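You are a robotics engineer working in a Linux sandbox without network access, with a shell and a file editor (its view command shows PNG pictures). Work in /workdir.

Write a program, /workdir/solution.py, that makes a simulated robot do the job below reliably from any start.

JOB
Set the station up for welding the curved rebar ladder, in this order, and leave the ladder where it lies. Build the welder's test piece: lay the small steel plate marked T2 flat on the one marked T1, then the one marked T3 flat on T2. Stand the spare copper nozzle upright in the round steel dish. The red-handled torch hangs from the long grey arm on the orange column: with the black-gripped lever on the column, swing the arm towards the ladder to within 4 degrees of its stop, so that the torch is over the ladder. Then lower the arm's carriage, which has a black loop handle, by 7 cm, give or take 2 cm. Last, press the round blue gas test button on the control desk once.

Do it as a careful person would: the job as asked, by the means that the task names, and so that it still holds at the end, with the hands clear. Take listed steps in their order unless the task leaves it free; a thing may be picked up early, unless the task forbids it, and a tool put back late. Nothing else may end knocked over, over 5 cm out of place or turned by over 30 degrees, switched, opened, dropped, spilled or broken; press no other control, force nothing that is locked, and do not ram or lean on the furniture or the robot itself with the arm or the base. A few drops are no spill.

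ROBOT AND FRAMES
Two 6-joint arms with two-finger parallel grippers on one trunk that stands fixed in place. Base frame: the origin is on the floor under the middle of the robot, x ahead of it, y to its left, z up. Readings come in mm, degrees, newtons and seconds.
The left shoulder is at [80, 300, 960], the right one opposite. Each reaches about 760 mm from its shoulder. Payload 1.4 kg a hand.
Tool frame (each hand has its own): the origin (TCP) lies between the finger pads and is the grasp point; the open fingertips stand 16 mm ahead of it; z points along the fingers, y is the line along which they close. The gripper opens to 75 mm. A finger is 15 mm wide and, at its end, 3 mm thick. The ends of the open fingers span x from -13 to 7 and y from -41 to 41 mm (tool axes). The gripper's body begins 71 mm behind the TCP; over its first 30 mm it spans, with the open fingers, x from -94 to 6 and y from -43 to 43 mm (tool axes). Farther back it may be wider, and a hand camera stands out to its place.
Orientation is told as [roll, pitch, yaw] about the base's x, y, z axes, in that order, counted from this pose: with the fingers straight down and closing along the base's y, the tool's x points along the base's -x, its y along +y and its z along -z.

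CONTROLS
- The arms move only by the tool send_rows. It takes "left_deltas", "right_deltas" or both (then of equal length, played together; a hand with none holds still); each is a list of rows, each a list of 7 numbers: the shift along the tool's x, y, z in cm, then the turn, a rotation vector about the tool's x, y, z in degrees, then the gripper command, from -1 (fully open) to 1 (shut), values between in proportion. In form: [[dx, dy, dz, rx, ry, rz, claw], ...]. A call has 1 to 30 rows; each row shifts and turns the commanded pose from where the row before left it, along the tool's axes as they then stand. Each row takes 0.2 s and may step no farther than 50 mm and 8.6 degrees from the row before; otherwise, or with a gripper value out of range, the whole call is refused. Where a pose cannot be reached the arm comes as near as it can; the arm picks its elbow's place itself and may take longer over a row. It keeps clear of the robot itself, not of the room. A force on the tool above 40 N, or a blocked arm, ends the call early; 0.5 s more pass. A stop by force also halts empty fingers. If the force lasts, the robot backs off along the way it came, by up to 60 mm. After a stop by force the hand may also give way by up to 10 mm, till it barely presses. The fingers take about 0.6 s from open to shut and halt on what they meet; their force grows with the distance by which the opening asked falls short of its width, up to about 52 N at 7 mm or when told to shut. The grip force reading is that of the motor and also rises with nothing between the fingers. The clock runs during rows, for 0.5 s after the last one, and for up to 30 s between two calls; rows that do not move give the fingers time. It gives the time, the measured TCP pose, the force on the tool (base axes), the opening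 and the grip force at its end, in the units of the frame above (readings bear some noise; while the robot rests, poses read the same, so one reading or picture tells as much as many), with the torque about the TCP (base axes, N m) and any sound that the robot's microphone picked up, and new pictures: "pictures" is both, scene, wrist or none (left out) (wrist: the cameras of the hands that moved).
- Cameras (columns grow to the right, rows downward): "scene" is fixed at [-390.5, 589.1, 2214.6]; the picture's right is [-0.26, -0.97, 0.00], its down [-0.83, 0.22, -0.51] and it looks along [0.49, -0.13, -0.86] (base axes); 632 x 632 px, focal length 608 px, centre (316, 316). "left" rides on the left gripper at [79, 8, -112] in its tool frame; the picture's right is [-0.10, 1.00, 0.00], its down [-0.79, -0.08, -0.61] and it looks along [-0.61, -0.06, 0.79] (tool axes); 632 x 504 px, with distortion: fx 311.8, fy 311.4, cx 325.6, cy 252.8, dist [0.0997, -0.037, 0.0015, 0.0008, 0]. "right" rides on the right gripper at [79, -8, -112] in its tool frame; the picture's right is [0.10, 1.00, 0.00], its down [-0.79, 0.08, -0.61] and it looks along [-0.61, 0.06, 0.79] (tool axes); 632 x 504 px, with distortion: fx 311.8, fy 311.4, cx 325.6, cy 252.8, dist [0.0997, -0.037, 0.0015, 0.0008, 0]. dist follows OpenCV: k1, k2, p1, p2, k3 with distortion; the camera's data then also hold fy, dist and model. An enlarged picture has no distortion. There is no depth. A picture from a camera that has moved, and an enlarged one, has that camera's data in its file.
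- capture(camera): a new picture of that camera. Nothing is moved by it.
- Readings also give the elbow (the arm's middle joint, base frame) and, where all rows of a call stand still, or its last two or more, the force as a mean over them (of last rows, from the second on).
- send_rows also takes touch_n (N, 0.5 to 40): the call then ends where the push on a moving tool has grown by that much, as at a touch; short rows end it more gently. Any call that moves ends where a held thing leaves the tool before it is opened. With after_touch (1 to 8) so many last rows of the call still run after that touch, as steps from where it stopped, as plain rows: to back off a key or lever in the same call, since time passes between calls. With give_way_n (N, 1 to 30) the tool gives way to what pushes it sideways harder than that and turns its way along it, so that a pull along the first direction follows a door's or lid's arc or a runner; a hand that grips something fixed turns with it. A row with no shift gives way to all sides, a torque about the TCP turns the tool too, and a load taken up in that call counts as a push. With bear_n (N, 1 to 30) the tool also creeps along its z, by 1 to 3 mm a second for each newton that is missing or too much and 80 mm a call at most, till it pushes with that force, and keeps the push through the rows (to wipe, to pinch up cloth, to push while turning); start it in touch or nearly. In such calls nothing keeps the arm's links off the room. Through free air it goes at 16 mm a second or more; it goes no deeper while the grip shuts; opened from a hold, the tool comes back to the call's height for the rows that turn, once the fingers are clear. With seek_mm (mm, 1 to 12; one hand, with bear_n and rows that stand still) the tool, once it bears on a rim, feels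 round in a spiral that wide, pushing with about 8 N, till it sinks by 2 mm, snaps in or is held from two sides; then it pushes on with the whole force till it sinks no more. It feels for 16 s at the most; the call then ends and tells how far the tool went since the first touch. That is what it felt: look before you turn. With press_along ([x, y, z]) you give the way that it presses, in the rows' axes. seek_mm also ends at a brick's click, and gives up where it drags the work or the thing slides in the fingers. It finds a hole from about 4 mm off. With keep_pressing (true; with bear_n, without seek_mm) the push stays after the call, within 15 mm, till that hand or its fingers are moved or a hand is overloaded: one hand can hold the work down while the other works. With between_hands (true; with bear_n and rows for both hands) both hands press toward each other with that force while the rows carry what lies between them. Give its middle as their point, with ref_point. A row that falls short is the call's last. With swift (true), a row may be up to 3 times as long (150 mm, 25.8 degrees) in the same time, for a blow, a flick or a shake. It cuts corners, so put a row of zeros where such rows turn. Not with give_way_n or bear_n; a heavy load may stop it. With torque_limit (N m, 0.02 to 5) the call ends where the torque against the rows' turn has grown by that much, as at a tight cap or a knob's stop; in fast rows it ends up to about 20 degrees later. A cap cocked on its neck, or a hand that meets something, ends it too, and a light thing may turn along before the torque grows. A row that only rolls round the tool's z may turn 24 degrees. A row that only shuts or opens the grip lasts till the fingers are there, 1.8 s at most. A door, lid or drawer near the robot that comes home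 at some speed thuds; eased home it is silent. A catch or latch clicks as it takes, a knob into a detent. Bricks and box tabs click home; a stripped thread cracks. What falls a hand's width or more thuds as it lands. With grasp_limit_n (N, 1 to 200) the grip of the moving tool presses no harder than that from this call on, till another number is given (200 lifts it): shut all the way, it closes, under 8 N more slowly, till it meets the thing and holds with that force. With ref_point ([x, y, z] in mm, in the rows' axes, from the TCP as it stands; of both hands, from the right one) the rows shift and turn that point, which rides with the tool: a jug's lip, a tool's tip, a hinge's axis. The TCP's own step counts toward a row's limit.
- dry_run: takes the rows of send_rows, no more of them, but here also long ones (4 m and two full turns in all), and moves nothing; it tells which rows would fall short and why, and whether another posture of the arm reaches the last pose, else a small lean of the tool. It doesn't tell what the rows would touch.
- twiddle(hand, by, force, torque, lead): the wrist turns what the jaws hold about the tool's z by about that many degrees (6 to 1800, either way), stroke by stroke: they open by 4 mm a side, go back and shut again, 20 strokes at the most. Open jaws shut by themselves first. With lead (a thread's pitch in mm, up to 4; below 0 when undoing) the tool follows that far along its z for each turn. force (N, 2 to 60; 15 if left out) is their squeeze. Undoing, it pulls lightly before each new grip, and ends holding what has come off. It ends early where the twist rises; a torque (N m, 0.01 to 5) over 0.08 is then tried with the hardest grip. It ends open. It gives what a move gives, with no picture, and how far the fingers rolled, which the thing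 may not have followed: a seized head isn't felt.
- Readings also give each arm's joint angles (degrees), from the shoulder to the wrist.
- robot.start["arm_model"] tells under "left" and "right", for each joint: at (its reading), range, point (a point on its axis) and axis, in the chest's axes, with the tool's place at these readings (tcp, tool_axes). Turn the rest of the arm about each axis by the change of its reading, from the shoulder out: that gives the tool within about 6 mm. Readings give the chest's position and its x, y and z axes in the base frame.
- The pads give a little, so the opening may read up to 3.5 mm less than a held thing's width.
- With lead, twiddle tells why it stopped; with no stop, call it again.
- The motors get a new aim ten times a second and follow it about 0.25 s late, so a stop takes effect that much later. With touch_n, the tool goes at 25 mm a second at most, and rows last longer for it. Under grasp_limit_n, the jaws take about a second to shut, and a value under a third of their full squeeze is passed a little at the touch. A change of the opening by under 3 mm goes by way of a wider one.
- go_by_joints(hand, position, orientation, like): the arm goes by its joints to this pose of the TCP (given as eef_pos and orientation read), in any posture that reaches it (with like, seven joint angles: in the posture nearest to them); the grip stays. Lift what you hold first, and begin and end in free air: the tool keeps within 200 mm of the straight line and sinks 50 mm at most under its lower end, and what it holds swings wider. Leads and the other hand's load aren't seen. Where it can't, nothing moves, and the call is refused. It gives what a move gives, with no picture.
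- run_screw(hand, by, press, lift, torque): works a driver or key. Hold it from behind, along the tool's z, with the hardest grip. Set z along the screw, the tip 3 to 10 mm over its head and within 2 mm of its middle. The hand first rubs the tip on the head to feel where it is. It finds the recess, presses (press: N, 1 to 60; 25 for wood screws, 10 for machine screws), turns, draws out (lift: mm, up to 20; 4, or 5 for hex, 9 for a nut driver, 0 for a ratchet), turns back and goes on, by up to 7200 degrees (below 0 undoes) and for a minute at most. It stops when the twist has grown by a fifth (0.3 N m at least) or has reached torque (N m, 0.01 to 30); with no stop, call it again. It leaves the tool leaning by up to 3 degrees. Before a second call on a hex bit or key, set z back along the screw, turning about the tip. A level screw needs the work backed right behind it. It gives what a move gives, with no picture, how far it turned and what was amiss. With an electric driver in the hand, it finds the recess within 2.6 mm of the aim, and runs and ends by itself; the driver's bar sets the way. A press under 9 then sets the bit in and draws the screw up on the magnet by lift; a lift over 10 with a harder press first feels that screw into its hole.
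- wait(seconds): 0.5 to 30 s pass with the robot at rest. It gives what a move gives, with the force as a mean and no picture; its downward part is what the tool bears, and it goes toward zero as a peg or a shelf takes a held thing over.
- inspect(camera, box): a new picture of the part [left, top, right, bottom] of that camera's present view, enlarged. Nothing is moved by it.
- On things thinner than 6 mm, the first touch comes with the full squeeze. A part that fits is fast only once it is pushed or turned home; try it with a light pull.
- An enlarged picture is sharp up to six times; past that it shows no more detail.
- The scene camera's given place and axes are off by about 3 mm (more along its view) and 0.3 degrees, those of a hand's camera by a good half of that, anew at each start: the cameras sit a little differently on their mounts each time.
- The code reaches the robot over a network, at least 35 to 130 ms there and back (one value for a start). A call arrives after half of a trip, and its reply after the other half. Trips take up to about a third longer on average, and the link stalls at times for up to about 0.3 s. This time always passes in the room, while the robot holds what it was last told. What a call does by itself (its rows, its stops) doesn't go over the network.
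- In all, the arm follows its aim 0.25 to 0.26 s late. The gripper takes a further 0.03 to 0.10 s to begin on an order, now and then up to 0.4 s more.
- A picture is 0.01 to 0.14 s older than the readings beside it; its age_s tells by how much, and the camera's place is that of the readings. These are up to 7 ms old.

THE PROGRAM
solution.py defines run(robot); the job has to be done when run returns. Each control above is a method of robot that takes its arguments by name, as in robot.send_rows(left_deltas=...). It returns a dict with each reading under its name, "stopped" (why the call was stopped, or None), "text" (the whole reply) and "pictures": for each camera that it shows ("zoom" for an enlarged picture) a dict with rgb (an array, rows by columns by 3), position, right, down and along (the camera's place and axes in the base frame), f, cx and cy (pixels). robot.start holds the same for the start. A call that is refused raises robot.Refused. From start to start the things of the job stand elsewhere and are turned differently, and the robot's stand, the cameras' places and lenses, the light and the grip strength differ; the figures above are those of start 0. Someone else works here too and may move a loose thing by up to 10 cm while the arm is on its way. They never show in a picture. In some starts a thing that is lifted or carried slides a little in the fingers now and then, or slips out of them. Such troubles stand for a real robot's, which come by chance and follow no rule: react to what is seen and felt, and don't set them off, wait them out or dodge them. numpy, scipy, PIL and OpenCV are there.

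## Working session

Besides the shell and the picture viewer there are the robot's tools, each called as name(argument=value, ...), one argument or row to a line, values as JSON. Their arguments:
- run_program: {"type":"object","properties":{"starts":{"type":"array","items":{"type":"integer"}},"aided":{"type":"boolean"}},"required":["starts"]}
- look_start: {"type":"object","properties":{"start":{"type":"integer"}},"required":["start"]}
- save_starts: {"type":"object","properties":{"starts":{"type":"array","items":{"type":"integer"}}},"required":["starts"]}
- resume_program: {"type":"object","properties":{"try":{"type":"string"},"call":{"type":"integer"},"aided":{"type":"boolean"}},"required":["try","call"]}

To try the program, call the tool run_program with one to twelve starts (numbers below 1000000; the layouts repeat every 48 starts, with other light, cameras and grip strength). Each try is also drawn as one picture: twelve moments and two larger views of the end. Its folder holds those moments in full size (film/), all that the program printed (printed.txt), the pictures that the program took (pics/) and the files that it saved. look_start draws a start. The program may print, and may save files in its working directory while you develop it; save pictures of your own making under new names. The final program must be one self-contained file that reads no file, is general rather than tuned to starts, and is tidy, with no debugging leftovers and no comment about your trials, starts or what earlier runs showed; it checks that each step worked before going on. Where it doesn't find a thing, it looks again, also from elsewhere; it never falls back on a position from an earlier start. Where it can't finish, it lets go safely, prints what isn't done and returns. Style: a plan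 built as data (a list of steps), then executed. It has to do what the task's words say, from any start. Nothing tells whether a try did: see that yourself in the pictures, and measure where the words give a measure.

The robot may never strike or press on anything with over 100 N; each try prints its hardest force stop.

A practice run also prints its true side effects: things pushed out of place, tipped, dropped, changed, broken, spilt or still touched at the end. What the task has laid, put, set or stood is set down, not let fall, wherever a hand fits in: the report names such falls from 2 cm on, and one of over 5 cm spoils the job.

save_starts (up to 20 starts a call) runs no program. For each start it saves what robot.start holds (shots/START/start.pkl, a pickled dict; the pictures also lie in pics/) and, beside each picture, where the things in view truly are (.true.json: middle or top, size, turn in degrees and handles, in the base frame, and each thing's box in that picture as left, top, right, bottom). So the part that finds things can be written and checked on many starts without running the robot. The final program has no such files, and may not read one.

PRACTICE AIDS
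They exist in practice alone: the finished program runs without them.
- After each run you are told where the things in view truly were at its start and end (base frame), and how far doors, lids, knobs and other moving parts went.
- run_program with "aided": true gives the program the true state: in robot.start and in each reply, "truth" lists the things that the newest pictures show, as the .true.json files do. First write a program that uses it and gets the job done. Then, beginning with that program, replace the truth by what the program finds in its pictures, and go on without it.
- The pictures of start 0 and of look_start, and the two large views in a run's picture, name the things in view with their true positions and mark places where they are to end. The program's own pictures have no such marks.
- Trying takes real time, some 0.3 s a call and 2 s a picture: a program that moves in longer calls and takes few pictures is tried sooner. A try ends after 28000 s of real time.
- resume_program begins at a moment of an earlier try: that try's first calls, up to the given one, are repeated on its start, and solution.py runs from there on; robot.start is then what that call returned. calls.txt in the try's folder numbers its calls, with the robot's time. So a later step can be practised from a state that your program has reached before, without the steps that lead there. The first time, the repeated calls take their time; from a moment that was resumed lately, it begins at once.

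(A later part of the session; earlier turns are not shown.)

run_program(
  starts=[1,8,10,11,12,18],
  aided=true,
)

```text
start 1: the program ran to its end; ended at 743 s after 342 calls; force stops 0; side effects: none; picture: runs/023_start1/film.png
truly, at the start (base frame, mm): steel test coupon middle [673.0, 72.0, 905.0], turned 5.0 degrees; steel test coupon middle [590.0, -70.0, 905.0], turned -174.0 degrees; steel test coupon middle [562.0, -209.0, 905.0], turned -70.0 degrees; copper gas nozzle middle [636.0, -455.0, 936.0], turned 126.0 degrees; steel parts dish middle [563.0, -344.0, 921.0], turned -2.0 degrees; torch swing lever middle [473.0, 852.0, 1192.0], turned to 25.0 degrees (shut 0.0, open 32.0); torch lift carriage middle [479.0, 809.0, 1257.0], slid to 90.0 (shut -8.0, open 100.0); gas test button middle [218.0, 625.0, 930.0], slid to -0.0 (shut 0.0, open 5.0); curved rebar ladder middle [1495.0, -395.0, 913.0], turned 180.0 degrees; weld button middle [310.0, 625.0, 930.0], slid to -0.0 (shut 0.0, open 5.0); ribbed cross bar middle [666.0, -174.0, 904.0], turned -88.0 degrees; wire brush middle [805.0, 360.0, 920.0], turned -87.0 degrees; ribbed cross bar middle [696.0, -162.0, 904.0], turned -89.0 degrees; bend button middle [126.0, 625.0, 930.0], slid to -0.0 (shut 0.0, open 5.0); pusher valve knob middle [310.0, 715.0, 938.0], turned to 0.0 degrees (shut 0.0, open 76.0); ribbed cross bar middle [726.0, -150.0, 904.0], turned -91.0 degrees
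truly, at the end (base frame, mm): steel test coupon middle [595.0, -66.0, 915.0], turned 7.0 degrees; steel test coupon middle [590.0, -70.0, 905.0], turned -174.0 degrees; steel test coupon middle [595.0, -68.0, 925.0], turned -13.0 degrees; copper gas nozzle middle [562.0, -344.0, 951.0], turned 137.0 degrees; steel parts dish middle [563.0, -344.0, 921.0], turned -2.0 degrees; torch swing lever middle [470.0, 853.0, 1192.0], turned to 0.0 degrees (shut 0.0, open 32.0); torch lift carriage middle [457.0, 810.0, 1182.0], slid to 14.8 (shut -8.0, open 100.0); gas test button middle [218.0, 625.0, 930.0], slid to -0.0 (shut 0.0, open 5.0); curved rebar ladder middle [1495.0, -395.0, 913.0], turned 180.0 degrees; weld button middle [310.0, 625.0, 930.0], slid to -0.0 (shut 0.0, open 5.0); pusher valve knob middle [310.0, 715.0, 938.0], turned to 0.0 degrees (shut 0.0, open 76.0); bend button middle [126.0, 625.0, 930.0], slid to -0.0 (shut 0.0, open 5.0); clamp valve knob middle [218.0, 715.0, 938.0], turned to 0.0 degrees (shut 0.0, open 76.0); current dial middle [126.0, 715.0, 941.0], turned to 0.0 degrees (shut 0.0, open 240.0); return button middle [34.0, 625.0, 930.0], slid to -0.0 (shut 0.0, open 5.0); welder switch middle [34.0, 715.0, 938.0], turned to 0.0 degrees (shut 0.0, open 76.0)
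truly, parts that move: torch swing lever turns from 0 (shut) to 32 (open) degrees: 25 at the start, -0 to 25 on the way, 0 at the end; torch lift carriage slides from -8 (shut) to 100 (open) mm: 90 at the start, 14.8 to 90 on the way, 14.8 at the end; gas test button slides from 0 (shut) to 5 (open) mm: -0 at the start, -0 to 5 on the way, -0 at the end; weld button slides from 0 (shut) to 5 (open) mm: -0 at the start, -0 to -0 on the way, -0 at the end; bend button slides from 0 (shut) to 5 (open) mm: -0 at the start, -0 to -0 on the way, -0 at the end; pusher valve knob turns from 0 (shut) to 76 (open) degrees: 0 at the start, 0 to 0 on the way, 0 at the end; return button slides from 0 (shut) to 5 (open) mm: -0 at the start, -0 to -0 on the way, -0 at the end; clamp valve knob turns from 0 (shut) to 76 (open) degrees: 0 at the start, 0 to 0 on the way, 0 at the end
lay plate T2 on T1: the left arm was stopped: stopped in row 8 (left hand): the held thing left the tool; the commanded pose is now the measured one
lay plate T2 on T1: the left arm was stopped: stopped in row 10 (left hand): the held thing left the tool; the commanded pose is now the measured one

start 8: the program ran to its end; ended at 389 s after 234 calls; force stops 0; side effects: none; picture: runs/023_start8/film.png
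truly, at the start (base frame, mm): steel test coupon middle [559.0, 119.0, 905.0], turned -91.0 degrees; steel test coupon middle [622.0, -111.0, 905.0], turned -121.0 degrees; steel test coupon middle [634.0, -190.0, 905.0], turned -180.0 degrees; copper gas nozzle middle [521.0, -482.0, 936.0], turned 152.0 degrees; steel parts dish middle [598.0, -335.0, 921.0], turned -58.0 degrees; torch swing lever middle [473.0, 852.0, 1192.0], turned to 25.0 degrees (shut 0.0, open 32.0); torch lift carriage middle [479.0, 809.0, 1257.0], slid to 90.0 (shut -8.0, open 100.0); gas test button middle [218.0, 625.0, 930.0], slid to -0.0 (shut 0.0, open 5.0); curved rebar ladder middle [1495.0, -395.0, 913.0], turned 180.0 degrees; weld button middle [310.0, 625.0, 930.0], slid to -0.0 (shut 0.0, open 5.0); ribbed cross bar middle [739.0, -174.0, 904.0], turned -88.0 degrees; ribbed cross bar middle [769.0, -162.0, 904.0], turned -89.0 degrees; wire brush middle [805.0, 360.0, 920.0], turned -87.0 degrees; bend button middle [126.0, 625.0, 930.0], slid to -0.0 (shut 0.0, open 5.0); pusher valve knob middle [310.0, 715.0, 938.0], turned to 0.0 degrees (shut 0.0, open 76.0); ribbed cross bar middle [799.0, -150.0, 904.0], turned -91.0 degrees
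truly, at the end (base frame, mm): steel test coupon middle [629.0, -115.0, 915.0], turned -120.0 degrees; steel test coupon middle [622.0, -111.0, 905.0], turned -121.0 degrees; steel test coupon middle [628.0, -119.0, 925.0], turned -131.0 degrees; copper gas nozzle middle [600.0, -332.0, 951.0], turned 173.0 degrees; steel parts dish middle [598.0, -335.0, 921.0], turned -58.0 degrees; torch swing lever middle [470.0, 853.0, 1192.0], turned to 0.0 degrees (shut 0.0, open 32.0); torch lift carriage middle [457.0, 811.0, 1186.0], slid to 18.4 (shut -8.0, open 100.0); gas test button middle [218.0, 625.0, 930.0], slid to -0.0 (shut 0.0, open 5.0); curved rebar ladder middle [1495.0, -395.0, 913.0], turned 180.0 degrees; weld button middle [310.0, 625.0, 930.0], slid to -0.0 (shut 0.0, open 5.0); pusher valve knob middle [310.0, 715.0, 938.0], turned to 0.0 degrees (shut 0.0, open 76.0); bend button middle [126.0, 625.0, 930.0], slid to -0.0 (shut 0.0, open 5.0); clamp valve knob middle [218.0, 715.0, 938.0], turned to 0.0 degrees (shut 0.0, open 76.0); current dial middle [126.0, 715.0, 941.0], turned to 0.0 degrees (shut 0.0, open 240.0); welder switch middle [34.0, 715.0, 938.0], turned to 0.0 degrees (shut 0.0, open 76.0); torch arm middle [536.0, 752.0, 1270.0], slid to 100.0 (shut 0.0, open 220.0)
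truly, parts that move: torch swing lever turns from 0 (shut) to 32 (open) degrees: 25 at the start, -0 to 25 on the way, 0 at the end; torch lift carriage slides from -8 (shut) to 100 (open) mm: 90 at the start, 18.4 to 90 on the way, 18.4 at the end; gas test button slides from 0 (shut) to 5 (open) mm: -0 at the start, -0 to 5 on the way, -0 at the end; weld button slides from 0 (shut) to 5 (open) mm: -0 at the start, -0 to -0 on the way, -0 at the end; bend button slides from 0 (shut) to 5 (open) mm: -0 at the start, -0 to -0 on the way, -0 at the end; pusher valve knob turns from 0 (shut) to 76 (open) degrees: 0 at the start, 0 to 0 on the way, 0 at the end; return button slides from 0 (shut) to 5 (open) mm: -0 at the start, -0 to -0 on the way, -0 at the end; clamp valve knob turns from 0 (shut) to 76 (open) degrees: 0 at the start, 0 to 0 on the way, 0 at the end

start 10: the program ran to its end; ended at 398 s after 214 calls; force stops 0; side effects: none; picture: runs/023_start10/film.png
truly, at the start (base frame, mm): steel test coupon middle [560.0, 104.0, 905.0], turned 111.0 degrees; steel test coupon middle [556.0, -47.0, 905.0], turned 18.0 degrees; steel test coupon middle [540.0, -172.0, 905.0], turned -129.0 degrees; copper gas nozzle middle [719.0, -464.0, 936.0], turned 27.0 degrees; steel parts dish middle [566.0, -447.0, 921.0], turned -78.0 degrees; torch swing lever middle [473.0, 852.0, 1192.0], turned to 25.0 degrees (shut 0.0, open 32.0); torch lift carriage middle [479.0, 809.0, 1257.0], slid to 90.0 (shut -8.0, open 100.0); gas test button middle [218.0, 625.0, 930.0], slid to -0.0 (shut 0.0, open 5.0); curved rebar ladder middle [1495.0, -395.0, 913.0], turned 180.0 degrees; ribbed cross bar middle [678.0, -174.0, 904.0], turned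 -88.0 degrees; weld button middle [310.0, 625.0, 930.0], slid to -0.0 (shut 0.0, open 5.0); ribbed cross bar middle [708.0, -162.0, 904.0], turned -89.0 degrees; ribbed cross bar middle [738.0, -150.0, 904.0], turned -91.0 degrees; wire brush middle [805.0, 360.0, 920.0], turned -87.0 degrees; bend button middle [126.0, 625.0, 930.0], slid to -0.0 (shut 0.0, open 5.0)
truly, at the end (base frame, mm): steel test coupon middle [560.0, -50.0, 915.0], turned 167.0 degrees; steel test coupon middle [556.0, -47.0, 905.0], turned 18.0 degrees; steel test coupon middle [560.0, -47.0, 925.0], turned 170.0 degrees; copper gas nozzle middle [573.0, -446.0, 951.0], turned 17.0 degrees; steel parts dish middle [566.0, -447.0, 921.0], turned -78.0 degrees; torch swing lever middle [470.0, 853.0, 1192.0], turned to 0.0 degrees (shut 0.0, open 32.0); torch lift carriage middle [457.0, 811.0, 1186.0], slid to 19.1 (shut -8.0, open 100.0); gas test button middle [218.0, 625.0, 930.0], slid to -0.0 (shut 0.0, open 5.0); curved rebar ladder middle [1495.0, -395.0, 913.0], turned 180.0 degrees; weld button middle [310.0, 625.0, 930.0], slid to -0.0 (shut 0.0, open 5.0); pusher valve knob middle [310.0, 715.0, 938.0], turned to 0.0 degrees (shut 0.0, open 76.0); bend button middle [126.0, 625.0, 930.0], slid to -0.0 (shut 0.0, open 5.0); clamp valve knob middle [218.0, 715.0, 938.0], turned to 0.0 degrees (shut 0.0, open 76.0); current dial middle [126.0, 715.0, 941.0], turned to 0.0 degrees (shut 0.0, open 240.0); return button middle [34.0, 625.0, 930.0], slid to -0.0 (shut 0.0, open 5.0); welder switch middle [34.0, 715.0, 938.0], turned to 0.0 degrees (shut 0.0, open 76.0)
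truly, parts that move: torch swing lever turns from 0 (shut) to 32 (open) degrees: 25 at the start, -0 to 25 on the way, 0 at the end; torch lift carriage slides from -8 (shut) to 100 (open) mm: 90 at the start, 19.1 to 90 on the way, 19.1 at the end; gas test button slides from 0 (shut) to 5 (open) mm: -0 at the start, -0 to 5 on the way, -0 at the end; weld button slides from 0 (shut) to 5 (open) mm: -0 at the start, -0 to -0 on the way, -0 at the end; bend button slides from 0 (shut) to 5 (open) mm: -0 at the start, -0 to -0 on the way, -0 at the end; return button slides from 0 (shut) to 5 (open) mm: -0 at the start, -0 to -0 on the way, -0 at the end; emergency stop button slides from 0 (shut) to 7 (open) mm: 0 at the start, 0 to 0 on the way, 0 at the end; pusher valve knob turns from 0 (shut) to 76 (open) degrees: 0 at the start, 0 to 0 on the way, 0 at the end

start 11: the program ran to its end; ended at 440 s after 247 calls; force stops 0; side effects: none; picture: runs/023_start11/film.png
truly, at the start (base frame, mm): steel test coupon middle [519.0, -345.0, 905.0], turned -163.0 degrees; steel test coupon middle [467.0, -547.0, 905.0], turned -109.0 degrees; steel test coupon middle [318.0, -544.0, 905.0], turned -138.0 degrees; copper gas nozzle middle [264.0, -854.0, 936.0], turned 46.0 degrees; steel parts dish middle [153.0, -763.0, 921.0], turned 62.0 degrees; torch swing lever middle [867.0, 197.0, 1192.0], turned to 25.0 degrees (shut 0.0, open 32.0); torch lift carriage middle [840.0, 162.0, 1257.0], slid to 90.0 (shut -8.0, open 100.0); gas test button middle [525.0, 217.0, 930.0], slid to -0.0 (shut 0.0, open 5.0); curved rebar ladder middle [707.0, -1407.0, 913.0], turned 135.0 degrees; return button middle [395.0, 347.0, 930.0], slid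 to -0.0 (shut 0.0, open 5.0); bend button middle [460.0, 282.0, 930.0], slid to -0.0 (shut 0.0, open 5.0); welder switch middle [459.0, 411.0, 938.0], turned to 0.0 degrees (shut 0.0, open 76.0); emergency stop button middle [269.0, 481.0, 960.0], slid to 0.0 (shut 0.0, open 7.0); current dial middle [524.0, 346.0, 941.0], turned to 0.0 degrees (shut 0.0, open 240.0); main switch middle [394.0, 476.0, 938.0], turned to 0.0 degrees (shut 0.0, open 76.0); clamp valve knob middle [589.0, 281.0, 938.0], turned to 0.0 degrees (shut 0.0, open 76.0)
truly, at the end (base frame, mm): steel test coupon middle [469.0, -547.0, 915.0], turned -109.0 degrees; steel test coupon middle [467.0, -547.0, 905.0], turned -109.0 degrees; steel test coupon middle [470.0, -545.0, 925.0], turned -108.0 degrees; copper gas nozzle middle [151.0, -767.0, 951.0], turned 33.0 degrees; steel parts dish middle [153.0, -763.0, 921.0], turned 62.0 degrees; torch swing lever middle [865.0, 200.0, 1192.0], turned to 0.0 degrees (shut 0.0, open 32.0); torch lift carriage middle [826.0, 179.0, 1186.0], slid to 19.1 (shut -8.0, open 100.0); gas test button middle [525.0, 217.0, 930.0], slid to -0.0 (shut 0.0, open 5.0); curved rebar ladder middle [707.0, -1407.0, 913.0], turned 135.0 degrees; emergency stop button middle [269.0, 481.0, 960.0], slid to 0.0 (shut 0.0, open 7.0); main switch middle [394.0, 476.0, 938.0], turned to 0.0 degrees (shut 0.0, open 76.0); return button middle [395.0, 347.0, 930.0], slid to -0.0 (shut 0.0, open 5.0); air supply lever middle [167.0, 611.0, 893.0], turned to 0.0 degrees (shut 0.0, open 90.0); welder switch middle [459.0, 411.0, 938.0], turned to 0.0 degrees (shut 0.0, open 76.0); bend button middle [460.0, 282.0, 930.0], slid to -0.0 (shut 0.0, open 5.0); current dial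 middle [524.0, 346.0, 941.0], turned to 0.0 degrees (shut 0.0, open 240.0)
truly, parts that move: torch swing lever turns from 0 (shut) to 32 (open) degrees: 25 at the start, -0 to 25 on the way, 0 at the end; torch lift carriage slides from -8 (shut) to 100 (open) mm: 90 at the start, 19.1 to 90 on the way, 19.1 at the end; gas test button slides from 0 (shut) to 5 (open) mm: -0 at the start, -0 to 5 on the way, -0 at the end; return button slides from 0 (shut) to 5 (open) mm: -0 at the start, -0 to -0 on the way, -0 at the end; bend button slides from 0 (shut) to 5 (open) mm: -0 at the start, -0 to -0 on the way, -0 at the end; welder switch turns from 0 (shut) to 76 (open) degrees: 0 at the start, 0 to 0 on the way, 0 at the end; emergency stop button slides from 0 (shut) to 7 (open) mm: 0 at the start, 0 to 0 on the way, 0 at the end; current dial turns from 0 (shut) to 240 (open) degrees: 0 at the start, 0 to 0 on the way, 0 at the end
lay plate T2 on T1: T2 is no longer where it was

start 12: the program ran to its end; ended at 2085 s after 869 calls; force stops 0; side effects: none; picture: runs/023_start12/film.png
truly, at the start (base frame, mm): steel test coupon middle [542.0, 123.0, 905.0], turned 130.0 degrees; steel test coupon middle [637.0, 35.0, 905.0], turned -8.0 degrees; steel test coupon middle [470.0, -67.0, 905.0], turned 134.0 degrees; copper gas nozzle middle [675.0, -481.0, 936.0], turned -180.0 degrees; steel parts dish middle [668.0, -344.0, 921.0], turned 111.0 degrees; torch swing lever middle [273.0, 952.0, 1192.0], turned to 25.0 degrees (shut 0.0, open 32.0); torch lift carriage middle [279.0, 909.0, 1257.0], slid to 90.0 (shut -8.0, open 100.0); gas test button middle [18.0, 725.0, 930.0], slid to -0.0 (shut 0.0, open 5.0); curved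 rebar ladder middle [1295.0, -295.0, 913.0], turned 180.0 degrees; wire brush middle [605.0, 460.0, 920.0], turned -87.0 degrees; spanner middle [665.0, 390.0, 904.0], turned -96.0 degrees
truly, at the end (base frame, mm): steel test coupon middle [637.0, 36.0, 915.0], turned 173.0 degrees; steel test coupon middle [638.0, 34.0, 925.0], turned 173.0 degrees; copper gas nozzle middle [676.0, -341.0, 951.0], turned -159.0 degrees; steel parts dish middle [668.0, -344.0, 921.0], turned 111.0 degrees; torch swing lever middle [270.0, 953.0, 1192.0], turned to 0.0 degrees (shut 0.0, open 32.0); torch lift carriage middle [257.0, 911.0, 1186.0], slid to 19.1 (shut -8.0, open 100.0); gas test button middle [18.0, 725.0, 930.0], slid to -0.0 (shut 0.0, open 5.0); curved rebar ladder middle [1295.0, -295.0, 913.0], turned 180.0 degrees; weld button middle [110.0, 725.0, 930.0], slid to -0.0 (shut 0.0, open 5.0); wire brush middle [605.0, 460.0, 920.0], turned -87.0 degrees; pusher valve knob middle [110.0, 815.0, 938.0], turned to 0.0 degrees (shut 0.0, open 76.0); torch arm middle [336.0, 852.0, 1271.0], slid to 100.0 (shut 0.0, open 220.0); spanner middle [665.0, 390.0, 904.0], turned -96.0 degrees; clamp valve knob middle [18.0, 815.0, 938.0], turned to 0.0 degrees (shut 0.0, open 76.0)
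truly, parts that move: torch swing lever turns from 0 (shut) to 32 (open) degrees: 25 at the start, -0 to 25 on the way, 0 at the end; torch lift carriage slides from -8 (shut) to 100 (open) mm: 90 at the start, 19.1 to 90 on the way, 19.1 at the end; gas test button slides from 0 (shut) to 5 (open) mm: -0 at the start, -0 to 5 on the way, -0 at the end; weld button slides from 0 (shut) to 5 (open) mm: -0 at the start, -0 to -0 on the way, -0 at the end; pusher valve knob turns from 0 (shut) to 76 (open) degrees: 0 at the start, 0 to 0 on the way, 0 at the end; clamp valve knob turns from 0 (shut) to 76 (open) degrees: 0 at the start, 0 to 0 on the way, 0 at the end; near outer centring finger slides from 0 (shut) to 170 (open) mm: 0 at the start, 0 to 0 on the way, 0 at the end; pusher jaw slides from 0 (shut) to 130 (open) mm: 0 at the start, 0 to 0 on the way, 0 at the end
lay plate T2 on T1: T2 cannot be set down as it is held
stand the nozzle in the dish: nozzle is nowhere to be seen
stand the nozzle in the dish: nozzle is nowhere to be seen
stand the nozzle in the dish: nozzle is nowhere to be seen
stand the nozzle in the dish: nozzle is nowhere to be seen
stand the nozzle in the dish: nozzle is nowhere to be seen
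stand the nozzle in the dish: nozzle is nowhere to be seen
stand the nozzle in the dish: nozzle is nowhere to be seen

start 18: the program ran to its end; ended at 495 s after 247 calls; force stops 0; side effects: none; picture: runs/023_start18/film.png
truly, at the start (base frame, mm): steel test coupon middle [700.0, 105.0, 905.0], turned 128.0 degrees; steel test coupon middle [593.0, -45.0, 905.0], turned -82.0 degrees; steel test coupon middle [654.0, -290.0, 905.0], turned 106.0 degrees; copper gas nozzle middle [649.0, -524.0, 936.0], turned 122.0 degrees; steel parts dish middle [690.0, -416.0, 921.0], turned 180.0 degrees; torch swing lever middle [473.0, 852.0, 1192.0], turned to 25.0 degrees (shut 0.0, open 32.0); torch lift carriage middle [479.0, 809.0, 1257.0], slid to 90.0 (shut -8.0, open 100.0); gas test button middle [218.0, 625.0, 930.0], slid to -0.0 (shut 0.0, open 5.0); curved rebar ladder middle [1495.0, -395.0, 913.0], turned 180.0 degrees; weld button middle [310.0, 625.0, 930.0], slid to -0.0 (shut 0.0, open 5.0); ribbed cross bar middle [795.0, -240.0, 904.0], turned -88.0 degrees; wire brush middle [805.0, 360.0, 920.0], turned -87.0 degrees; bend button middle [126.0, 625.0, 930.0], slid to -0.0 (shut 0.0, open 5.0); pusher valve knob middle [310.0, 715.0, 938.0], turned to 0.0 degrees (shut 0.0, open 76.0); ribbed cross bar middle [825.0, -228.0, 904.0], turned -89.0 degrees
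truly, at the end (base frame, mm): steel test coupon middle [594.0, -45.0, 915.0], turned 108.0 degrees; steel test coupon middle [593.0, -45.0, 905.0], turned -82.0 degrees; steel test coupon middle [597.0, -43.0, 925.0], turned 108.0 degrees; copper gas nozzle middle [696.0, -415.0, 951.0], turned 133.0 degrees; steel parts dish middle [690.0, -416.0, 921.0], turned 180.0 degrees; torch swing lever middle [470.0, 853.0, 1192.0], turned to 0.0 degrees (shut 0.0, open 32.0); torch lift carriage middle [457.0, 811.0, 1185.0], slid to 18.1 (shut -8.0, open 100.0); gas test button middle [218.0, 625.0, 930.0], slid to -0.0 (shut 0.0, open 5.0); curved rebar ladder middle [1495.0, -395.0, 913.0], turned 180.0 degrees; weld button middle [310.0, 625.0, 930.0], slid to -0.0 (shut 0.0, open 5.0); pusher valve knob middle [310.0, 715.0, 938.0], turned to 0.0 degrees (shut 0.0, open 76.0); bend button middle [126.0, 625.0, 930.0], slid to -0.0 (shut 0.0, open 5.0); clamp valve knob middle [218.0, 715.0, 938.0], turned to 0.0 degrees (shut 0.0, open 76.0); current dial middle [126.0, 715.0, 941.0], turned to 0.0 degrees (shut 0.0, open 240.0); return button middle [34.0, 625.0, 930.0], slid to -0.0 (shut 0.0, open 5.0); welder switch middle [34.0, 715.0, 938.0], turned to 0.0 degrees (shut 0.0, open 76.0)
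truly, parts that move: torch swing lever turns from 0 (shut) to 32 (open) degrees: 25 at the start, -0 to 25 on the way, 0 at the end; torch lift carriage slides from -8 (shut) to 100 (open) mm: 90 at the start, 18.1 to 90 on the way, 18.1 at the end; gas test button slides from 0 (shut) to 5 (open) mm: -0 at the start, -0 to 5 on the way, -0 at the end; weld button slides from 0 (shut) to 5 (open) mm: -0 at the start, -0 to -0 on the way, -0 at the end; bend button slides from 0 (shut) to 5 (open) mm: -0 at the start, -0 to -0 on the way, -0 at the end; pusher valve knob turns from 0 (shut) to 76 (open) degrees: 0 at the start, 0 to 0 on the way, 0 at the end; return button slides from 0 (shut) to 5 (open) mm: -0 at the start, -0 to -0 on the way, -0 at the end; clamp valve knob turns from 0 (shut) to 76 (open) degrees: 0 at the start, 0 to 0 on the way, 0 at the end
```

```bash
cd /workdir; ls; ls runs | tail -20; wc -l src/*.py
```

```text
__pycache__
build.sh
cal.py
cal2.py
core.py
dev.py
dev_head.py
dev_trace.py
devlog.py
e1.py
e2.py
e3.py
e4.py
e5.py
e6.py
ed.py
fallback_solution.py
kin.py
lg.sh
lint.py
mk.sh
mont.py
o1.txt
o2.txt
pics
reach.py
runs
sg.sh
shots
solution.py
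src
src_v1
start0
sv.py
t1.py
t10.py
t11.py
t12.py
t13.py
t14.py
t15.py
t16.py
t17.py
t18.py
t19.py
t2.py
t20.py
t21.py
t22.py
t23.py
t24.py
t3.py
t4.py
t5.py
t6.py
t7.py
t8.py
t9.py
tab.py
v
views006.pkl
017_start5
017_start6
017_start7
018_start5
018_start7
019_start0
020_start0
021_start7
022_start1
022_start3
022_start6
022_start7
022_start8
022_start9
023_start1
023_start10
023_start11
023_start12
023_start18
023_start8
  194 src/a_base.py
   68 src/b_station.py
  238 src/c_arm.py
  332 src/d_vision.py
  129 src/e_room.py
  259 src/f_cell.py
  169 src/g_planning.py
  197 src/h_handling.py
  208 src/i_controls.py
   88 src/j_plan.py
 1882 total
```

```bash
cd /workdir; cat src/a_base.py src/b_station.py src/c_arm.py
```

```text
"""Set the rebar welding station up: test piece, nozzle, torch arm and gas test.

Lengths are in mm, angles in degrees, and poses are 4x4 matrices in the base frame.
"""
import contextlib
import copy
import itertools
from collections import namedtuple

import cv2
import numpy as np
from scipy import ndimage
from scipy.optimize import least_squares, minimize
from scipy.spatial.transform import Rotation


class Trouble(Exception):
    """A step cannot go on the way it was begun."""


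# ---------------------------------------------------------------- geometry

def shift(x=0.0, y=0.0, z=0.0):
    """Translation; array arguments give a stack of poses."""
    xyz = np.stack(np.broadcast_arrays(x, y, z), -1)
    pose = np.tile(np.eye(4), xyz.shape[:-1] + (1, 1))
    pose[..., :3, 3] = xyz
    return pose


def turn(axis, angle):
    """Rotation about 'x', 'y' or 'z'; an array of angles gives a stack of poses."""
    i, j = {'x': (1, 2), 'y': (2, 0), 'z': (0, 1)}[axis]
    angle = np.radians(angle)
    pose = np.tile(np.eye(4), np.shape(angle) + (1, 1))
    pose[..., i, i] = pose[..., j, j] = np.cos(angle)
    pose[..., j, i], pose[..., i, j] = np.sin(angle), -np.sin(angle)
    return pose


def flat(x, y, z, yaw=0.0):
    return shift(x, y, z) @ turn('z', yaw)


def from_vector(vector):
    """Pose from a shift and a rotation vector."""
    pose = shift(*vector[:3])
    pose[:3, :3] = Rotation.from_rotvec(vector[3:], degrees=True).as_matrix()
    return pose


def to_vector(pose):
    return np.r_[pose[:3, 3], Rotation.from_matrix(pose[:3, :3]).as_rotvec(degrees=True)]


def inverse(pose):
    return np.linalg.inv(pose)


def apply(pose, points):
    """Points (n, 3) carried by a pose or by each of a stack of poses."""
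    return np.asarray(points, float) @ np.swapaxes(pose[..., :3, :3], -1, -2) + pose[..., None, :3, 3]


def place_of(pose):
    return pose[..., :3, 3]


def yaw_of(pose):
    return np.degrees(np.arctan2(pose[..., 1, 0], pose[..., 0, 0]))


def is_level(pose):
    return pose[2, 2] > np.cos(np.radians(4))


def wrap(angle, period=360.0):
    return (angle + period / 2) % period - period / 2


def length(vector):
    return np.linalg.norm(vector, axis=-1)


def apart(a, b):
    """Distance between two poses as seen from above."""
    return length(a[..., :2, 3] - b[..., :2, 3])


def line(start, end, count):
    return np.linspace(np.array(start, float), np.array(end, float), count)


def grid(*axes):
    """Every combination of the axes' values, one array for each axis."""
    return [values.ravel() for values in np.meshgrid(*axes, indexing='ij')]


# ---------------------------------------------------------------- pictures

class View:
    """A picture with its camera; `valid` masks the pixels that show the room."""

    def __init__(self, picture, pose=None):
        self.rgb = picture['rgb']
        self.focal = np.array([picture['f'], picture.get('fy', picture['f'])])
        self.centre = np.array([picture['cx'], picture['cy']])
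        self.dist = picture.get('dist', np.zeros(5))
        self.valid = np.ones(self.rgb.shape[:2], np.uint8)
        self.pose = self.stated_pose(picture) if pose is None else pose
        self.grey = np.log(blur(self.rgb.mean(2) + 12, 0.8))
        self.located = False

    @staticmethod
    def stated_pose(picture):
        pose = shift(*picture['position'])
        axes = np.column_stack([picture['right'], picture['down'], picture['along']])
        pose[:3, :3] = Rotation.from_matrix(axes).as_matrix()
        return pose

    @property
    def eye(self):
        return place_of(self.pose)

    def project(self, points, pose=None):
        """Pixel (column, row) of each point; what is far out of view lands outside the picture."""
        pose = self.pose if pose is None else pose
        local = (np.asarray(points, float) - place_of(pose)) @ pose[:3, :3]
        depth = np.maximum(local[..., 2], 1e-3)
        x, y = np.clip(local[..., 0] / depth, -1.3, 1.3), np.clip(local[..., 1] / depth, -1.3, 1.3)
        k1, k2, p1, p2, k3 = self.dist
        r = x * x + y * y
        gain = 1 + r * (k1 + r * (k2 + r * k3))
        bent = np.stack([x * gain + 2 * p1 * x * y + p2 * (r + 2 * x * x),
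                         y * gain + 2 * p2 * x * y + p1 * (r + 2 * y * y)], -1)
        return np.where(local[..., 2:] > 1, bent * self.focal + self.centre - 0.5, -1e3)

    def sample(self, image, points):
        """The image's values at the points (zero outside it)."""
        pixels = self.project(points).astype(np.float32)
        rows = pixels.reshape(-1, pixels.shape[-2], 2)
        values = np.concatenate([cv2.remap(image, rows[i:i + 30000], None, cv2.INTER_LINEAR)
                                 for i in range(0, len(rows), 30000)])
        return values.reshape(pixels.shape[:-1] + image.shape[2:])

    def sees(self, points):
        return self.sample(self.valid.astype(np.float32), points) > 0.99

    def without(self, shapes, margin):
        """The view with these convex shapes, and `margin` pixels around them, masked out."""
        mask, view = np.ones_like(self.valid), copy.copy(self)
        for points in shapes:
            cv2.fillConvexPoly(mask, cv2.convexHull(self.project(points).astype(np.int32)), 0)
        view.valid = self.valid & cv2.erode(mask, np.ones((2 * margin + 1,) * 2))
        return view

    def grain(self, point):
        """How many mm a pixel spans at the point."""
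        return length(point - self.eye) / self.focal[0]


def blur(image, sigma):
    return cv2.GaussianBlur(image.astype(np.float32), (0, 0), sigma)


def ramp(value, low, high):
    return np.clip((value - low) / (high - low), 0, 1)


def balanced(view):
    """The picture scaled so that its light grey surfaces come out as (1, 1, 1)."""
    rgb = view.rgb.astype(np.float32) + 1
    pixels = rgb[view.valid > 0]
    greys = pixels[pixels.min(1) > 0.7 * pixels.max(1)]
    greys = greys if len(greys) > 100 else pixels
    return rgb / np.median(greys[greys.sum(1) >= np.median(greys.sum(1))], 0)


def colour_maps(view):
    """How well each pixel matches each of the colours found on the station, from 0 to 1."""
    rgb = balanced(view)
    hue, saturation, value = cv2.split(cv2.cvtColor(rgb, cv2.COLOR_RGB2HSV))
    vivid = ramp(saturation, 0.25, 0.45) * ramp(value, 0.15, 0.3)
    slopes = [cv2.Sobel(blur(np.log(rgb), 0.7), -1, dx, 1 - dx) / 8 for dx in (0, 1)]

    def near(centre, width):
        return vivid * ramp(-abs(wrap(hue - centre)), -width - 6, -width)

    maps = dict(orange=near(15, 9) * ramp(saturation, 0.5, 0.65), green=near(130, 28), blue=near(220, 14),
                red=near(356, 8), yellow=near(50, 10), copper=near(22, 3) * ramp(-saturation, -0.85, -0.75),
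                black=ramp(-value, -0.45, -0.3),
                pale=ramp(value, 0.7, 0.9) * (1 - vivid),
                edge=ramp(np.sqrt(sum(s * s for s in slopes).sum(2)), 0.015, 0.08))
    return {name: (image * view.valid).astype(np.float32) for name, image in maps.items()}


# ---------------------------------------------------------------- the station
# Its frame: origin on the floor under the column, x across the table away from its front edge.

TABLE_Z, DESK_Z, BUTTON_Z = 900.0, 920.0, 935.0
TABLE_FRONT, TABLE_BACK, TABLE_RIGHT, TABLE_LEFT = 28.0, 620.0, -1440.0, -289.0
DESK_X, DESK_Y = (-674.0, -110.0), (-284.0, -105.0)
GAS_BUTTON = (-254, -234, BUTTON_Z)

# What the station looks like: colour, weight and the points that show it.
LANDMARKS = [
    ('green', 6, [(-162, -234, 932)]),
    ('blue', 5, [(-254, -234, 932), (-254, -144, 938)]),
    ('red', 3, [(-530, -144, 938), (-620, -228, 962)]),
    ('yellow', 1, [(-620 + 22 * c, -228 + 22 * s, DESK_Z) for c, s in ((1, 0), (0, 1), (-1, 0), (0, -1))]),
    ('black', 2, [(-162, -144, 932), (-346, -144, 932), (-438, -144, 932), (-438, -234, 930)]),
    ('pale', 0.4, [(x, y, DESK_Z) for x in (-208, -300, -392, -484, -570) for y in (-200, -250)]),
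    ('orange', 0.5, np.r_[line((0, 0, 650), (0, 0, 950), 5), line((-320, -82, 1020), (-650, -82, 1020), 5),
                          line((330, -90, 1030), (520, -140, 1030), 5)]),
    ('black', 0.5, line((590, -1260, TABLE_Z), (610, -1390, TABLE_Z), 4)),
    ('edge', 0.3, np.r_[line((TABLE_FRONT, -330, TABLE_Z), (TABLE_FRONT, -1400, TABLE_Z), 24),
                        line((70, TABLE_LEFT, TABLE_Z), (330, TABLE_LEFT, TABLE_Z), 6),
                        line((70, TABLE_RIGHT, TABLE_Z), (290, TABLE_RIGHT, TABLE_Z), 6),
                        line((-140, -284, DESK_Z), (-650, -284, DESK_Z), 10),
                        line((-114, -90, DESK_Z), (-114, -270, DESK_Z), 5)]),
]


def find_station(views):
    """The station's pose that best explains the views, or None if none stands out."""
    cell, span = 10, 240
    maps = [colour_maps(view) for view in views]
    x, y = np.meshgrid(*[np.arange(-span, span) * cell] * 2, indexing='ij')
    marks, layers = [], {}
    for colour, weight, points in LANDMARKS:
        for point in points:
            key = colour, round(point[2] / 10) * 10
            if key not in layers:
                plane = np.dstack([x, y, np.full(x.shape, key[1])])
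                layers[key] = np.max([view.sample(cv2.dilate(blur(m[colour], 0.8), np.ones((3, 3))), plane)
                                      for view, m in zip(views, maps)], 0)
            marks.append((weight, point, layers[key]))
    reach, found = 130, []
    for yaw in np.arange(-180, 180, 1.5):
        total = np.zeros((2 * reach, 2 * reach), np.float32)
        for weight, point, layer in marks:
            i, j = np.round(apply(turn('z', yaw), [point])[0, :2] / cell).astype(int) + span - reach
            part = layer[max(i, 0):i + 2 * reach, max(j, 0):j + 2 * reach]
            total[max(-i, 0):, max(-j, 0):][:part.shape[0], :part.shape[1]] += weight * part
        i, j = np.unravel_index(total.argmax(), total.shape)
        found.append((total[i, j], (i - reach) * cell, (j - reach) * cell, yaw))
    score, *best = max(found)
    rival = max(f[0] for f in found if abs(wrap(f[3] - best[2])) > 20)
    if score < rival + 4:
        return None

    for sigma in (2.5, 1.2):
        soft = [{colour: blur(image, sigma) for colour, image in m.items()} for m in maps]

        def misfit(p):
            pose = flat(p[0], p[1], 0, p[2])
            return -sum(weight * view.sample(m[colour], apply(pose, points)).sum()
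                        for view, m in zip(views, soft) for colour, weight, points in LANDMARKS)

        simplex = np.r_[[best], best + np.diag([6, 6, 0.6])]
        best = minimize(misfit, best, method='Nelder-Mead', options=dict(initial_simplex=simplex, xatol=0.02)).x
    return flat(best[0], best[1], 0, best[2])


# ---------------------------------------------------------------- the arms

UPPER_ARM, FOREARM, STRAIGHT_ELBOW, WRIST, HAND, CRANK = 264.0, 252.24, 13.76, 73.9, 166.6, 44.0
JOINT_LOW = np.array([-148, -88, STRAIGHT_ELBOW + 4, -88, 2, -118.0])
JOINT_HIGH = np.array([173, 118, 175, 88, 178, 118.0])
FRICTION = np.array([0.12, 0.42, 0.32, 0.25, 0.25, 0.22])
FULL_OPENING = 75.0
FINGERTIP, SHUT_TIP = shift(7, 0, 16), shift(1, 0, 16)
FOLDED = np.array([(0, 85, 70, 90, 0), (-35, 105, 75, 90, 0), (-25, 60, 80, 90, 0)], float)

# What the readings leave out, as standard deviations: six joint offsets, three sags
# and the arm's base pose. Play in the joints changes with every move.
DOUBT = np.r_[0.8, 1.5, 2, 3, 2.5, 2, 1.2, 1.2, 0.8, 15, 15, 10, 0.4, 0.4, 0.4]
PLAY = np.r_[0.07, 0.07, 0.1, 0.12, 0.12, 0.12, 0, 0, 0, 0.4, 0.4, 0.4, 0, 0, 0]


def finger_points(side, opening):
    """Points on the outline of one finger, in the tool frame."""
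    levels = [(16, -5, 3), (7, -13, 4), (-4, -22, 6), (-18, -34, 10), (-34, -52, 17), (-50, -94, 25)]
    return np.array([(x, side * (opening / 2 + y), z) for z, back, thickness in levels
                     for x in (7, (7 + back) / 2, back) for y in (0, thickness)])


def finger_outline(opening):
    """The fingers' edges as the hand's camera sees them."""
    corners = np.array([(7, 11.4, -25), (7, 5.9, -10), (7, 4, 3), (7, 0.9, 16), (7, 0, 16), (-3, 0, 16), (-33, 0, -24)])
    paths = [((corners + (0, opening / 2, 0)) * (1, side, 1))[::side] for side in (-1, 1)]
    return [sample for path in paths for a, b in zip(path, path[1:]) for sample in stretch(a, b, True)]


def hand_spheres(opening):
    """Spheres (x, y, z, radius) that outline the hand, in the tool frame."""
    fingers = [(*point, 0) for side in (-1, 1) for point in finger_points(side, opening)]
    rail = max(opening / 2 + 17, 36)
    rails = [(x, y, -64, 10) for x in (-2, -44, -86) for y in (-rail, 0, rail)]
    camera = [(x, y, z, 5) for x, z in ((84, -108), (94, -122), (66, -140)) for y in (-26, 26)] + [(72, 0, -122, 18)]
    return np.array(fingers + rails + [(-44, 0, -100, 38), (-44, 0, -135, 33), (40, 0, -116, 9)] + camera)


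class Arm:
    """One arm: its kinematics, an estimate of where it truly is, and its moves."""

    def __init__(self, robot, side):
        self.robot, self.side, self.sign = robot, side, 1 if side == 'left' else -1
        chest = robot.start['chest position']
        self.base = shift(chest[0] + 60, chest[1] + 300 * self.sign, chest[2])
        self.error, self.doubt = np.zeros(len(DOUBT)), np.diag(DOUBT ** 2)
        self.calibrated = self.camera_aligned = False
        self.grip = -1.0
        self.note(robot.start)
        self.mount = inverse(self.read_pose) @ View.stated_pose(robot.start['pictures'][side])
        self.clicked = False
        self.restart()

    def note(self, reply):
        def reading(name):
            return np.array(reply[f'{self.side}_{name}'], float)

        self.reading = {name: reading(name).tolist() for name in ('eef_pos', 'orientation', 'joint angles')}
        roll, pitch, yaw = reading('orientation')
        self.read_pose = flat(*reading('eef_pos'), yaw) @ turn('y', pitch) @ turn('x', roll) @ turn('y', 180)
        self.joints = np.delete(reading('joint angles'), 2)
        self.opening, self.force = float(reading('grip_width')), reading('contact_force')

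    def links(self, q):
        """Frames of the shoulder, elbow, wrist, hand and TCP for joint angles (..., 6)."""
        shoulder = self.base @ turn('z', -self.sign * q[..., 0]) @ shift(20) @ turn('y', q[..., 1])
        elbow = shoulder @ shift(z=UPPER_ARM) @ turn('y', q[..., 2] - STRAIGHT_ELBOW)
        wrist = elbow @ shift(z=FOREARM) @ turn('y', q[..., 3] + STRAIGHT_ELBOW)
        hand = wrist @ shift(z=WRIST) @ turn('x', self.sign * (90 - q[..., 4]))
        return shoulder, elbow, wrist, hand, hand @ turn('z', -self.sign * q[..., 5]) @ shift(CRANK, 0, HAND)

    def solve(self, pose):
        """Joint angles of the ideal arm for TCP poses; NaN where they are too far away."""
        hand = inverse(self.base) @ pose @ shift(-CRANK, 0, -HAND)
        azimuth = np.degrees(np.arctan2(hand[..., 1, 3], hand[..., 0, 3]))
        hand = shift(-20) @ turn('z', -azimuth) @ hand
        pitch = np.degrees(np.arctan2(hand[..., 0, 2], hand[..., 2, 2])) % 360
        sideways = np.degrees(np.arcsin(np.clip(-hand[..., 1, 2], -1, 1)))
        roll = yaw_of(turn('x', -sideways) @ turn('y', -pitch) @ hand)
        x = hand[..., 0, 3] - WRIST * np.sin(np.radians(pitch))
        z = hand[..., 2, 3] - WRIST * np.cos(np.radians(pitch))
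        cosine = (x * x + z * z - UPPER_ARM ** 2 - FOREARM ** 2) / (2 * UPPER_ARM * FOREARM)
        bend = np.arccos(np.where(abs(cosine) <= 1, cosine, np.nan))
        lean = np.degrees(np.arctan2(x, z) - np.arctan2(FOREARM * np.sin(bend), UPPER_ARM + FOREARM * np.cos(bend)))
        elbow = np.degrees(bend) + STRAIGHT_ELBOW
        return np.stack([-self.sign * azimuth, lean, elbow, pitch - lean - elbow,
                         90 - self.sign * sideways, -self.sign * roll], -1)

    @staticmethod
    def offsets(q, error):
        """True minus read joint angles: constant offsets and the sag under the links' weight."""
        upper, fore, hand = np.moveaxis(np.sin(np.radians(np.cumsum(q[..., 1:4], -1))), -1, 0)
        none = np.zeros_like(upper)
        levers = np.stack([none, 0.55 * upper + 0.35 * fore + 0.1 * hand, 0.7 * fore + 0.3 * hand, hand, none, none], -1)
        return error[:6] + levers * np.r_[0, error[6:9], 0, 0]

    def drift(self, error):
        """How the true base lies against the stated one."""
        return self.base @ from_vector(error[9:]) @ inverse(self.base)

    def true_links(self, q, error=None):
        error = self.error if error is None else error
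        drift = self.drift(error)
        return [drift @ link for link in self.links(q + self.offsets(q, error))]

    def true_pose(self, error=None):
        return self.true_links(self.joints, error)[-1] @ inverse(self.links(self.joints)[-1]) @ self.read_pose

    def camera_pose(self, error=None):
        return self.true_pose(error) @ self.mount

    def joints_for(self, pose):
        """Readings at which the TCP truly has these poses."""
        true = self.solve(inverse(self.drift(self.error)) @ pose)
        return true - self.offsets(true - self.offsets(true, self.error), self.error)

    def slack(self, q):
        """Degrees left to the nearest joint limit or to the stretched elbow; negative out of reach."""
        true_bend = (q + self.offsets(q, self.error))[..., 2] - JOINT_LOW[2]
        return np.nan_to_num(np.minimum(np.minimum(q - JOINT_LOW, JOINT_HIGH - q).min(-1), true_bend), nan=-90)

    def spheres(self, q, opening, load=np.zeros((0, 3))):
        """Centres (..., n, 3) and radii (n) of spheres that outline the arm, its hand and its load."""
        shoulder, elbow, wrist, hand, tool = self.true_links(q)
        parts = [(tool, np.r_[hand_spheres(opening), np.c_[load, np.zeros(len(load))]]),
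                 (hand, np.array([(0, 0, 0, 36), (45, 0, 0, 38)])),
                 (wrist, np.array([(0, 0, 0, 46)])), (elbow, line((0, 0, 0, 50), (0, 0, 200, 40), 5)),
                 (shoulder, line((0, 0, 150, 42), (0, 0, 210, 42), 2))]
        return (np.concatenate([apply(frame, balls[:, :3]) for frame, balls in parts], -2),
                np.concatenate([balls[:, 3] for _, balls in parts]))

    def learn(self, misfit, doubt):
        """The error estimate and its covariance after one picture; misfit(camera pose) is in pixels."""
        weight = np.linalg.cholesky(np.linalg.inv(doubt)).T

        def residuals(error):
            off = misfit(self.camera_pose(error))
            return np.r_[off / (1 + off * off) ** 0.25, weight @ (error - self.error)]

        fit = least_squares(residuals, self.error, x_scale=DOUBT, max_nfev=25)
        return fit.x, np.linalg.inv(fit.jac.T @ fit.jac)

    def correct(self, offset):
        """Take the hand to lie this much off where it was thought to be."""
        self.error[9:12] += offset
        self.doubt[9:12, 9:12] += np.outer(offset, offset)

    def view(self):
        """A new picture from the hand's camera, with the hand itself masked out."""
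        view = View(self.robot.capture(camera=self.side)['pictures'][self.side], self.mount)
        if not self.camera_aligned and self.opening > 60:
            outline = finger_outline(self.opening)
            fit = fit_outline(view, lambda *_: outline, np.eye(4), motions(x=20, y=20, z=20), (5, 2, 1))
            if fit.support > 0.75:
                self.mount, self.camera_aligned = inverse(fit.pose) @ self.mount, True
        body = np.column_stack(grid(np.linspace(-94, 6, 5), np.linspace(-66, 66, 7), (-54, -75)))
        view.pose = self.mount
        view = view.without([finger_points(-1, self.opening), finger_points(1, self.opening), body], 6)
        view.pose, view.valid[:, :8] = self.camera_pose(), 0
        return view

    def send(self, aims, pace, rest=0):
        """Drive through joint aims at `pace` mm a row, leading each joint by its friction."""
        rows = []
        for aim in aims:
            self.aim, self.lead = aim, np.clip(self.lead + 3 * (aim - self.aim), -FRICTION, FRICTION)
            led = np.clip(aim + self.trim + self.lead, JOINT_LOW + 0.3, JOINT_HIGH - 0.3)
            for count in range(1, 100):
                poses = np.r_[[self.command], self.links(line(self.led, led, count + 1)[1:])[-1]]
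                steps = np.array([to_vector(step) for step in inverse(poses[:-1]) @ poses[1:]])
                if length(steps[:, :3]).max() <= pace and length(steps[:, 3:]).max() <= min(8, pace / 3 + 2):
                    break
            rows += np.c_[steps[:, :3] / 10, steps[:, 3:], np.full(count, self.grip)].tolist()
            self.led, self.command = led, poses[-1]
        rows += [[0, 0, 0, 0, 0, 0, self.grip]] * rest
        self.clicked = False
        for first in range(0, len(rows), 30):
            reply = self.robot.send_rows(**{f'{self.side}_deltas': rows[first:first + 30]})
            self.note(reply)
            self.clicked |= 'click' in reply['text']
            if reply['stopped'] or 'out of reach' in reply['text']:
                self.restart()
                raise Trouble(f'the {self.side} arm was stopped: {reply["stopped"] or "out of reach"}')

    def restart(self):
        """Make the present reading the commanded pose."""
        self.aim, self.led, self.command = self.joints, self.joints, self.read_pose
        self.trim, self.lead = np.zeros(6), np.zeros(6)
        with contextlib.suppress(self.robot.Refused):
            self.note(self.robot.go_by_joints(hand=self.side, position=self.reading['eef_pos'],
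                                              orientation=self.reading['orientation'], like=self.reading['joint angles']))

    def relax(self):
        """Stop pushing: aim at where the arm has got to."""
        self.send([self.joints], 12)

    def aimed_pose(self):
        return self.true_links(self.aim)[-1]

    def set_opening(self, opening):
        self.grip = float(np.clip(1 - 2 * opening / FULL_OPENING, -1, 1))
        self.send([], 0, rest=2)

    def glide(self, *poses, pace=12):
        """Move the TCP along straight lines through true poses."""
        way = [pose for ends in zip((self.aimed_pose(),) + poses, poses) for pose in between(*ends, pace)]
        aims = self.joints_for(np.array(way))
        if self.slack(aims).min() < -4:
            raise Trouble(f'the {self.side} hand cannot reach along its way')
        self.send(aims, pace * 1.3 + 8)

    def settle(self, within=1.0):
        """Trim the aim, in free air, until the TCP truly rests where it is aimed."""
        for attempt in range(7):
            off = to_vector(inverse(self.aimed_pose()) @ self.true_pose())
            if length(off[:3]) < within and length(off[3:]) < within:
                break
            miss = self.aim - self.joints
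            self.trim = (self.trim + miss) / max(abs(self.trim + miss).max() / 6, 1)
            self.lead = np.clip(self.lead + 5 * 0.6 ** attempt * miss, -FRICTION, FRICTION)
            self.send([self.aim], 25)


def between(start, end, pace):
    """Poses along the straight way from start (left out) to end."""
    swing = to_vector(inverse(start) @ end)[3:]
    way = place_of(end) - place_of(start)
    count = int(max(length(way) / pace, length(swing) / (pace / 4 + 0.5))) + 1
    return [shift(*way * part) @ start @ from_vector(np.r_[0, 0, 0, swing * part])
            for part in np.arange(1, count + 1) / count]


def tool_pose(yaw, lean, roll=0.0):
    """Fingers down, leaning `lean` towards `yaw`, with the fingertips' lower corner at the origin."""
    return turn('z', yaw) @ turn('y', 180 - lean) @ turn('z', roll) @ inverse(FINGERTIP)
```

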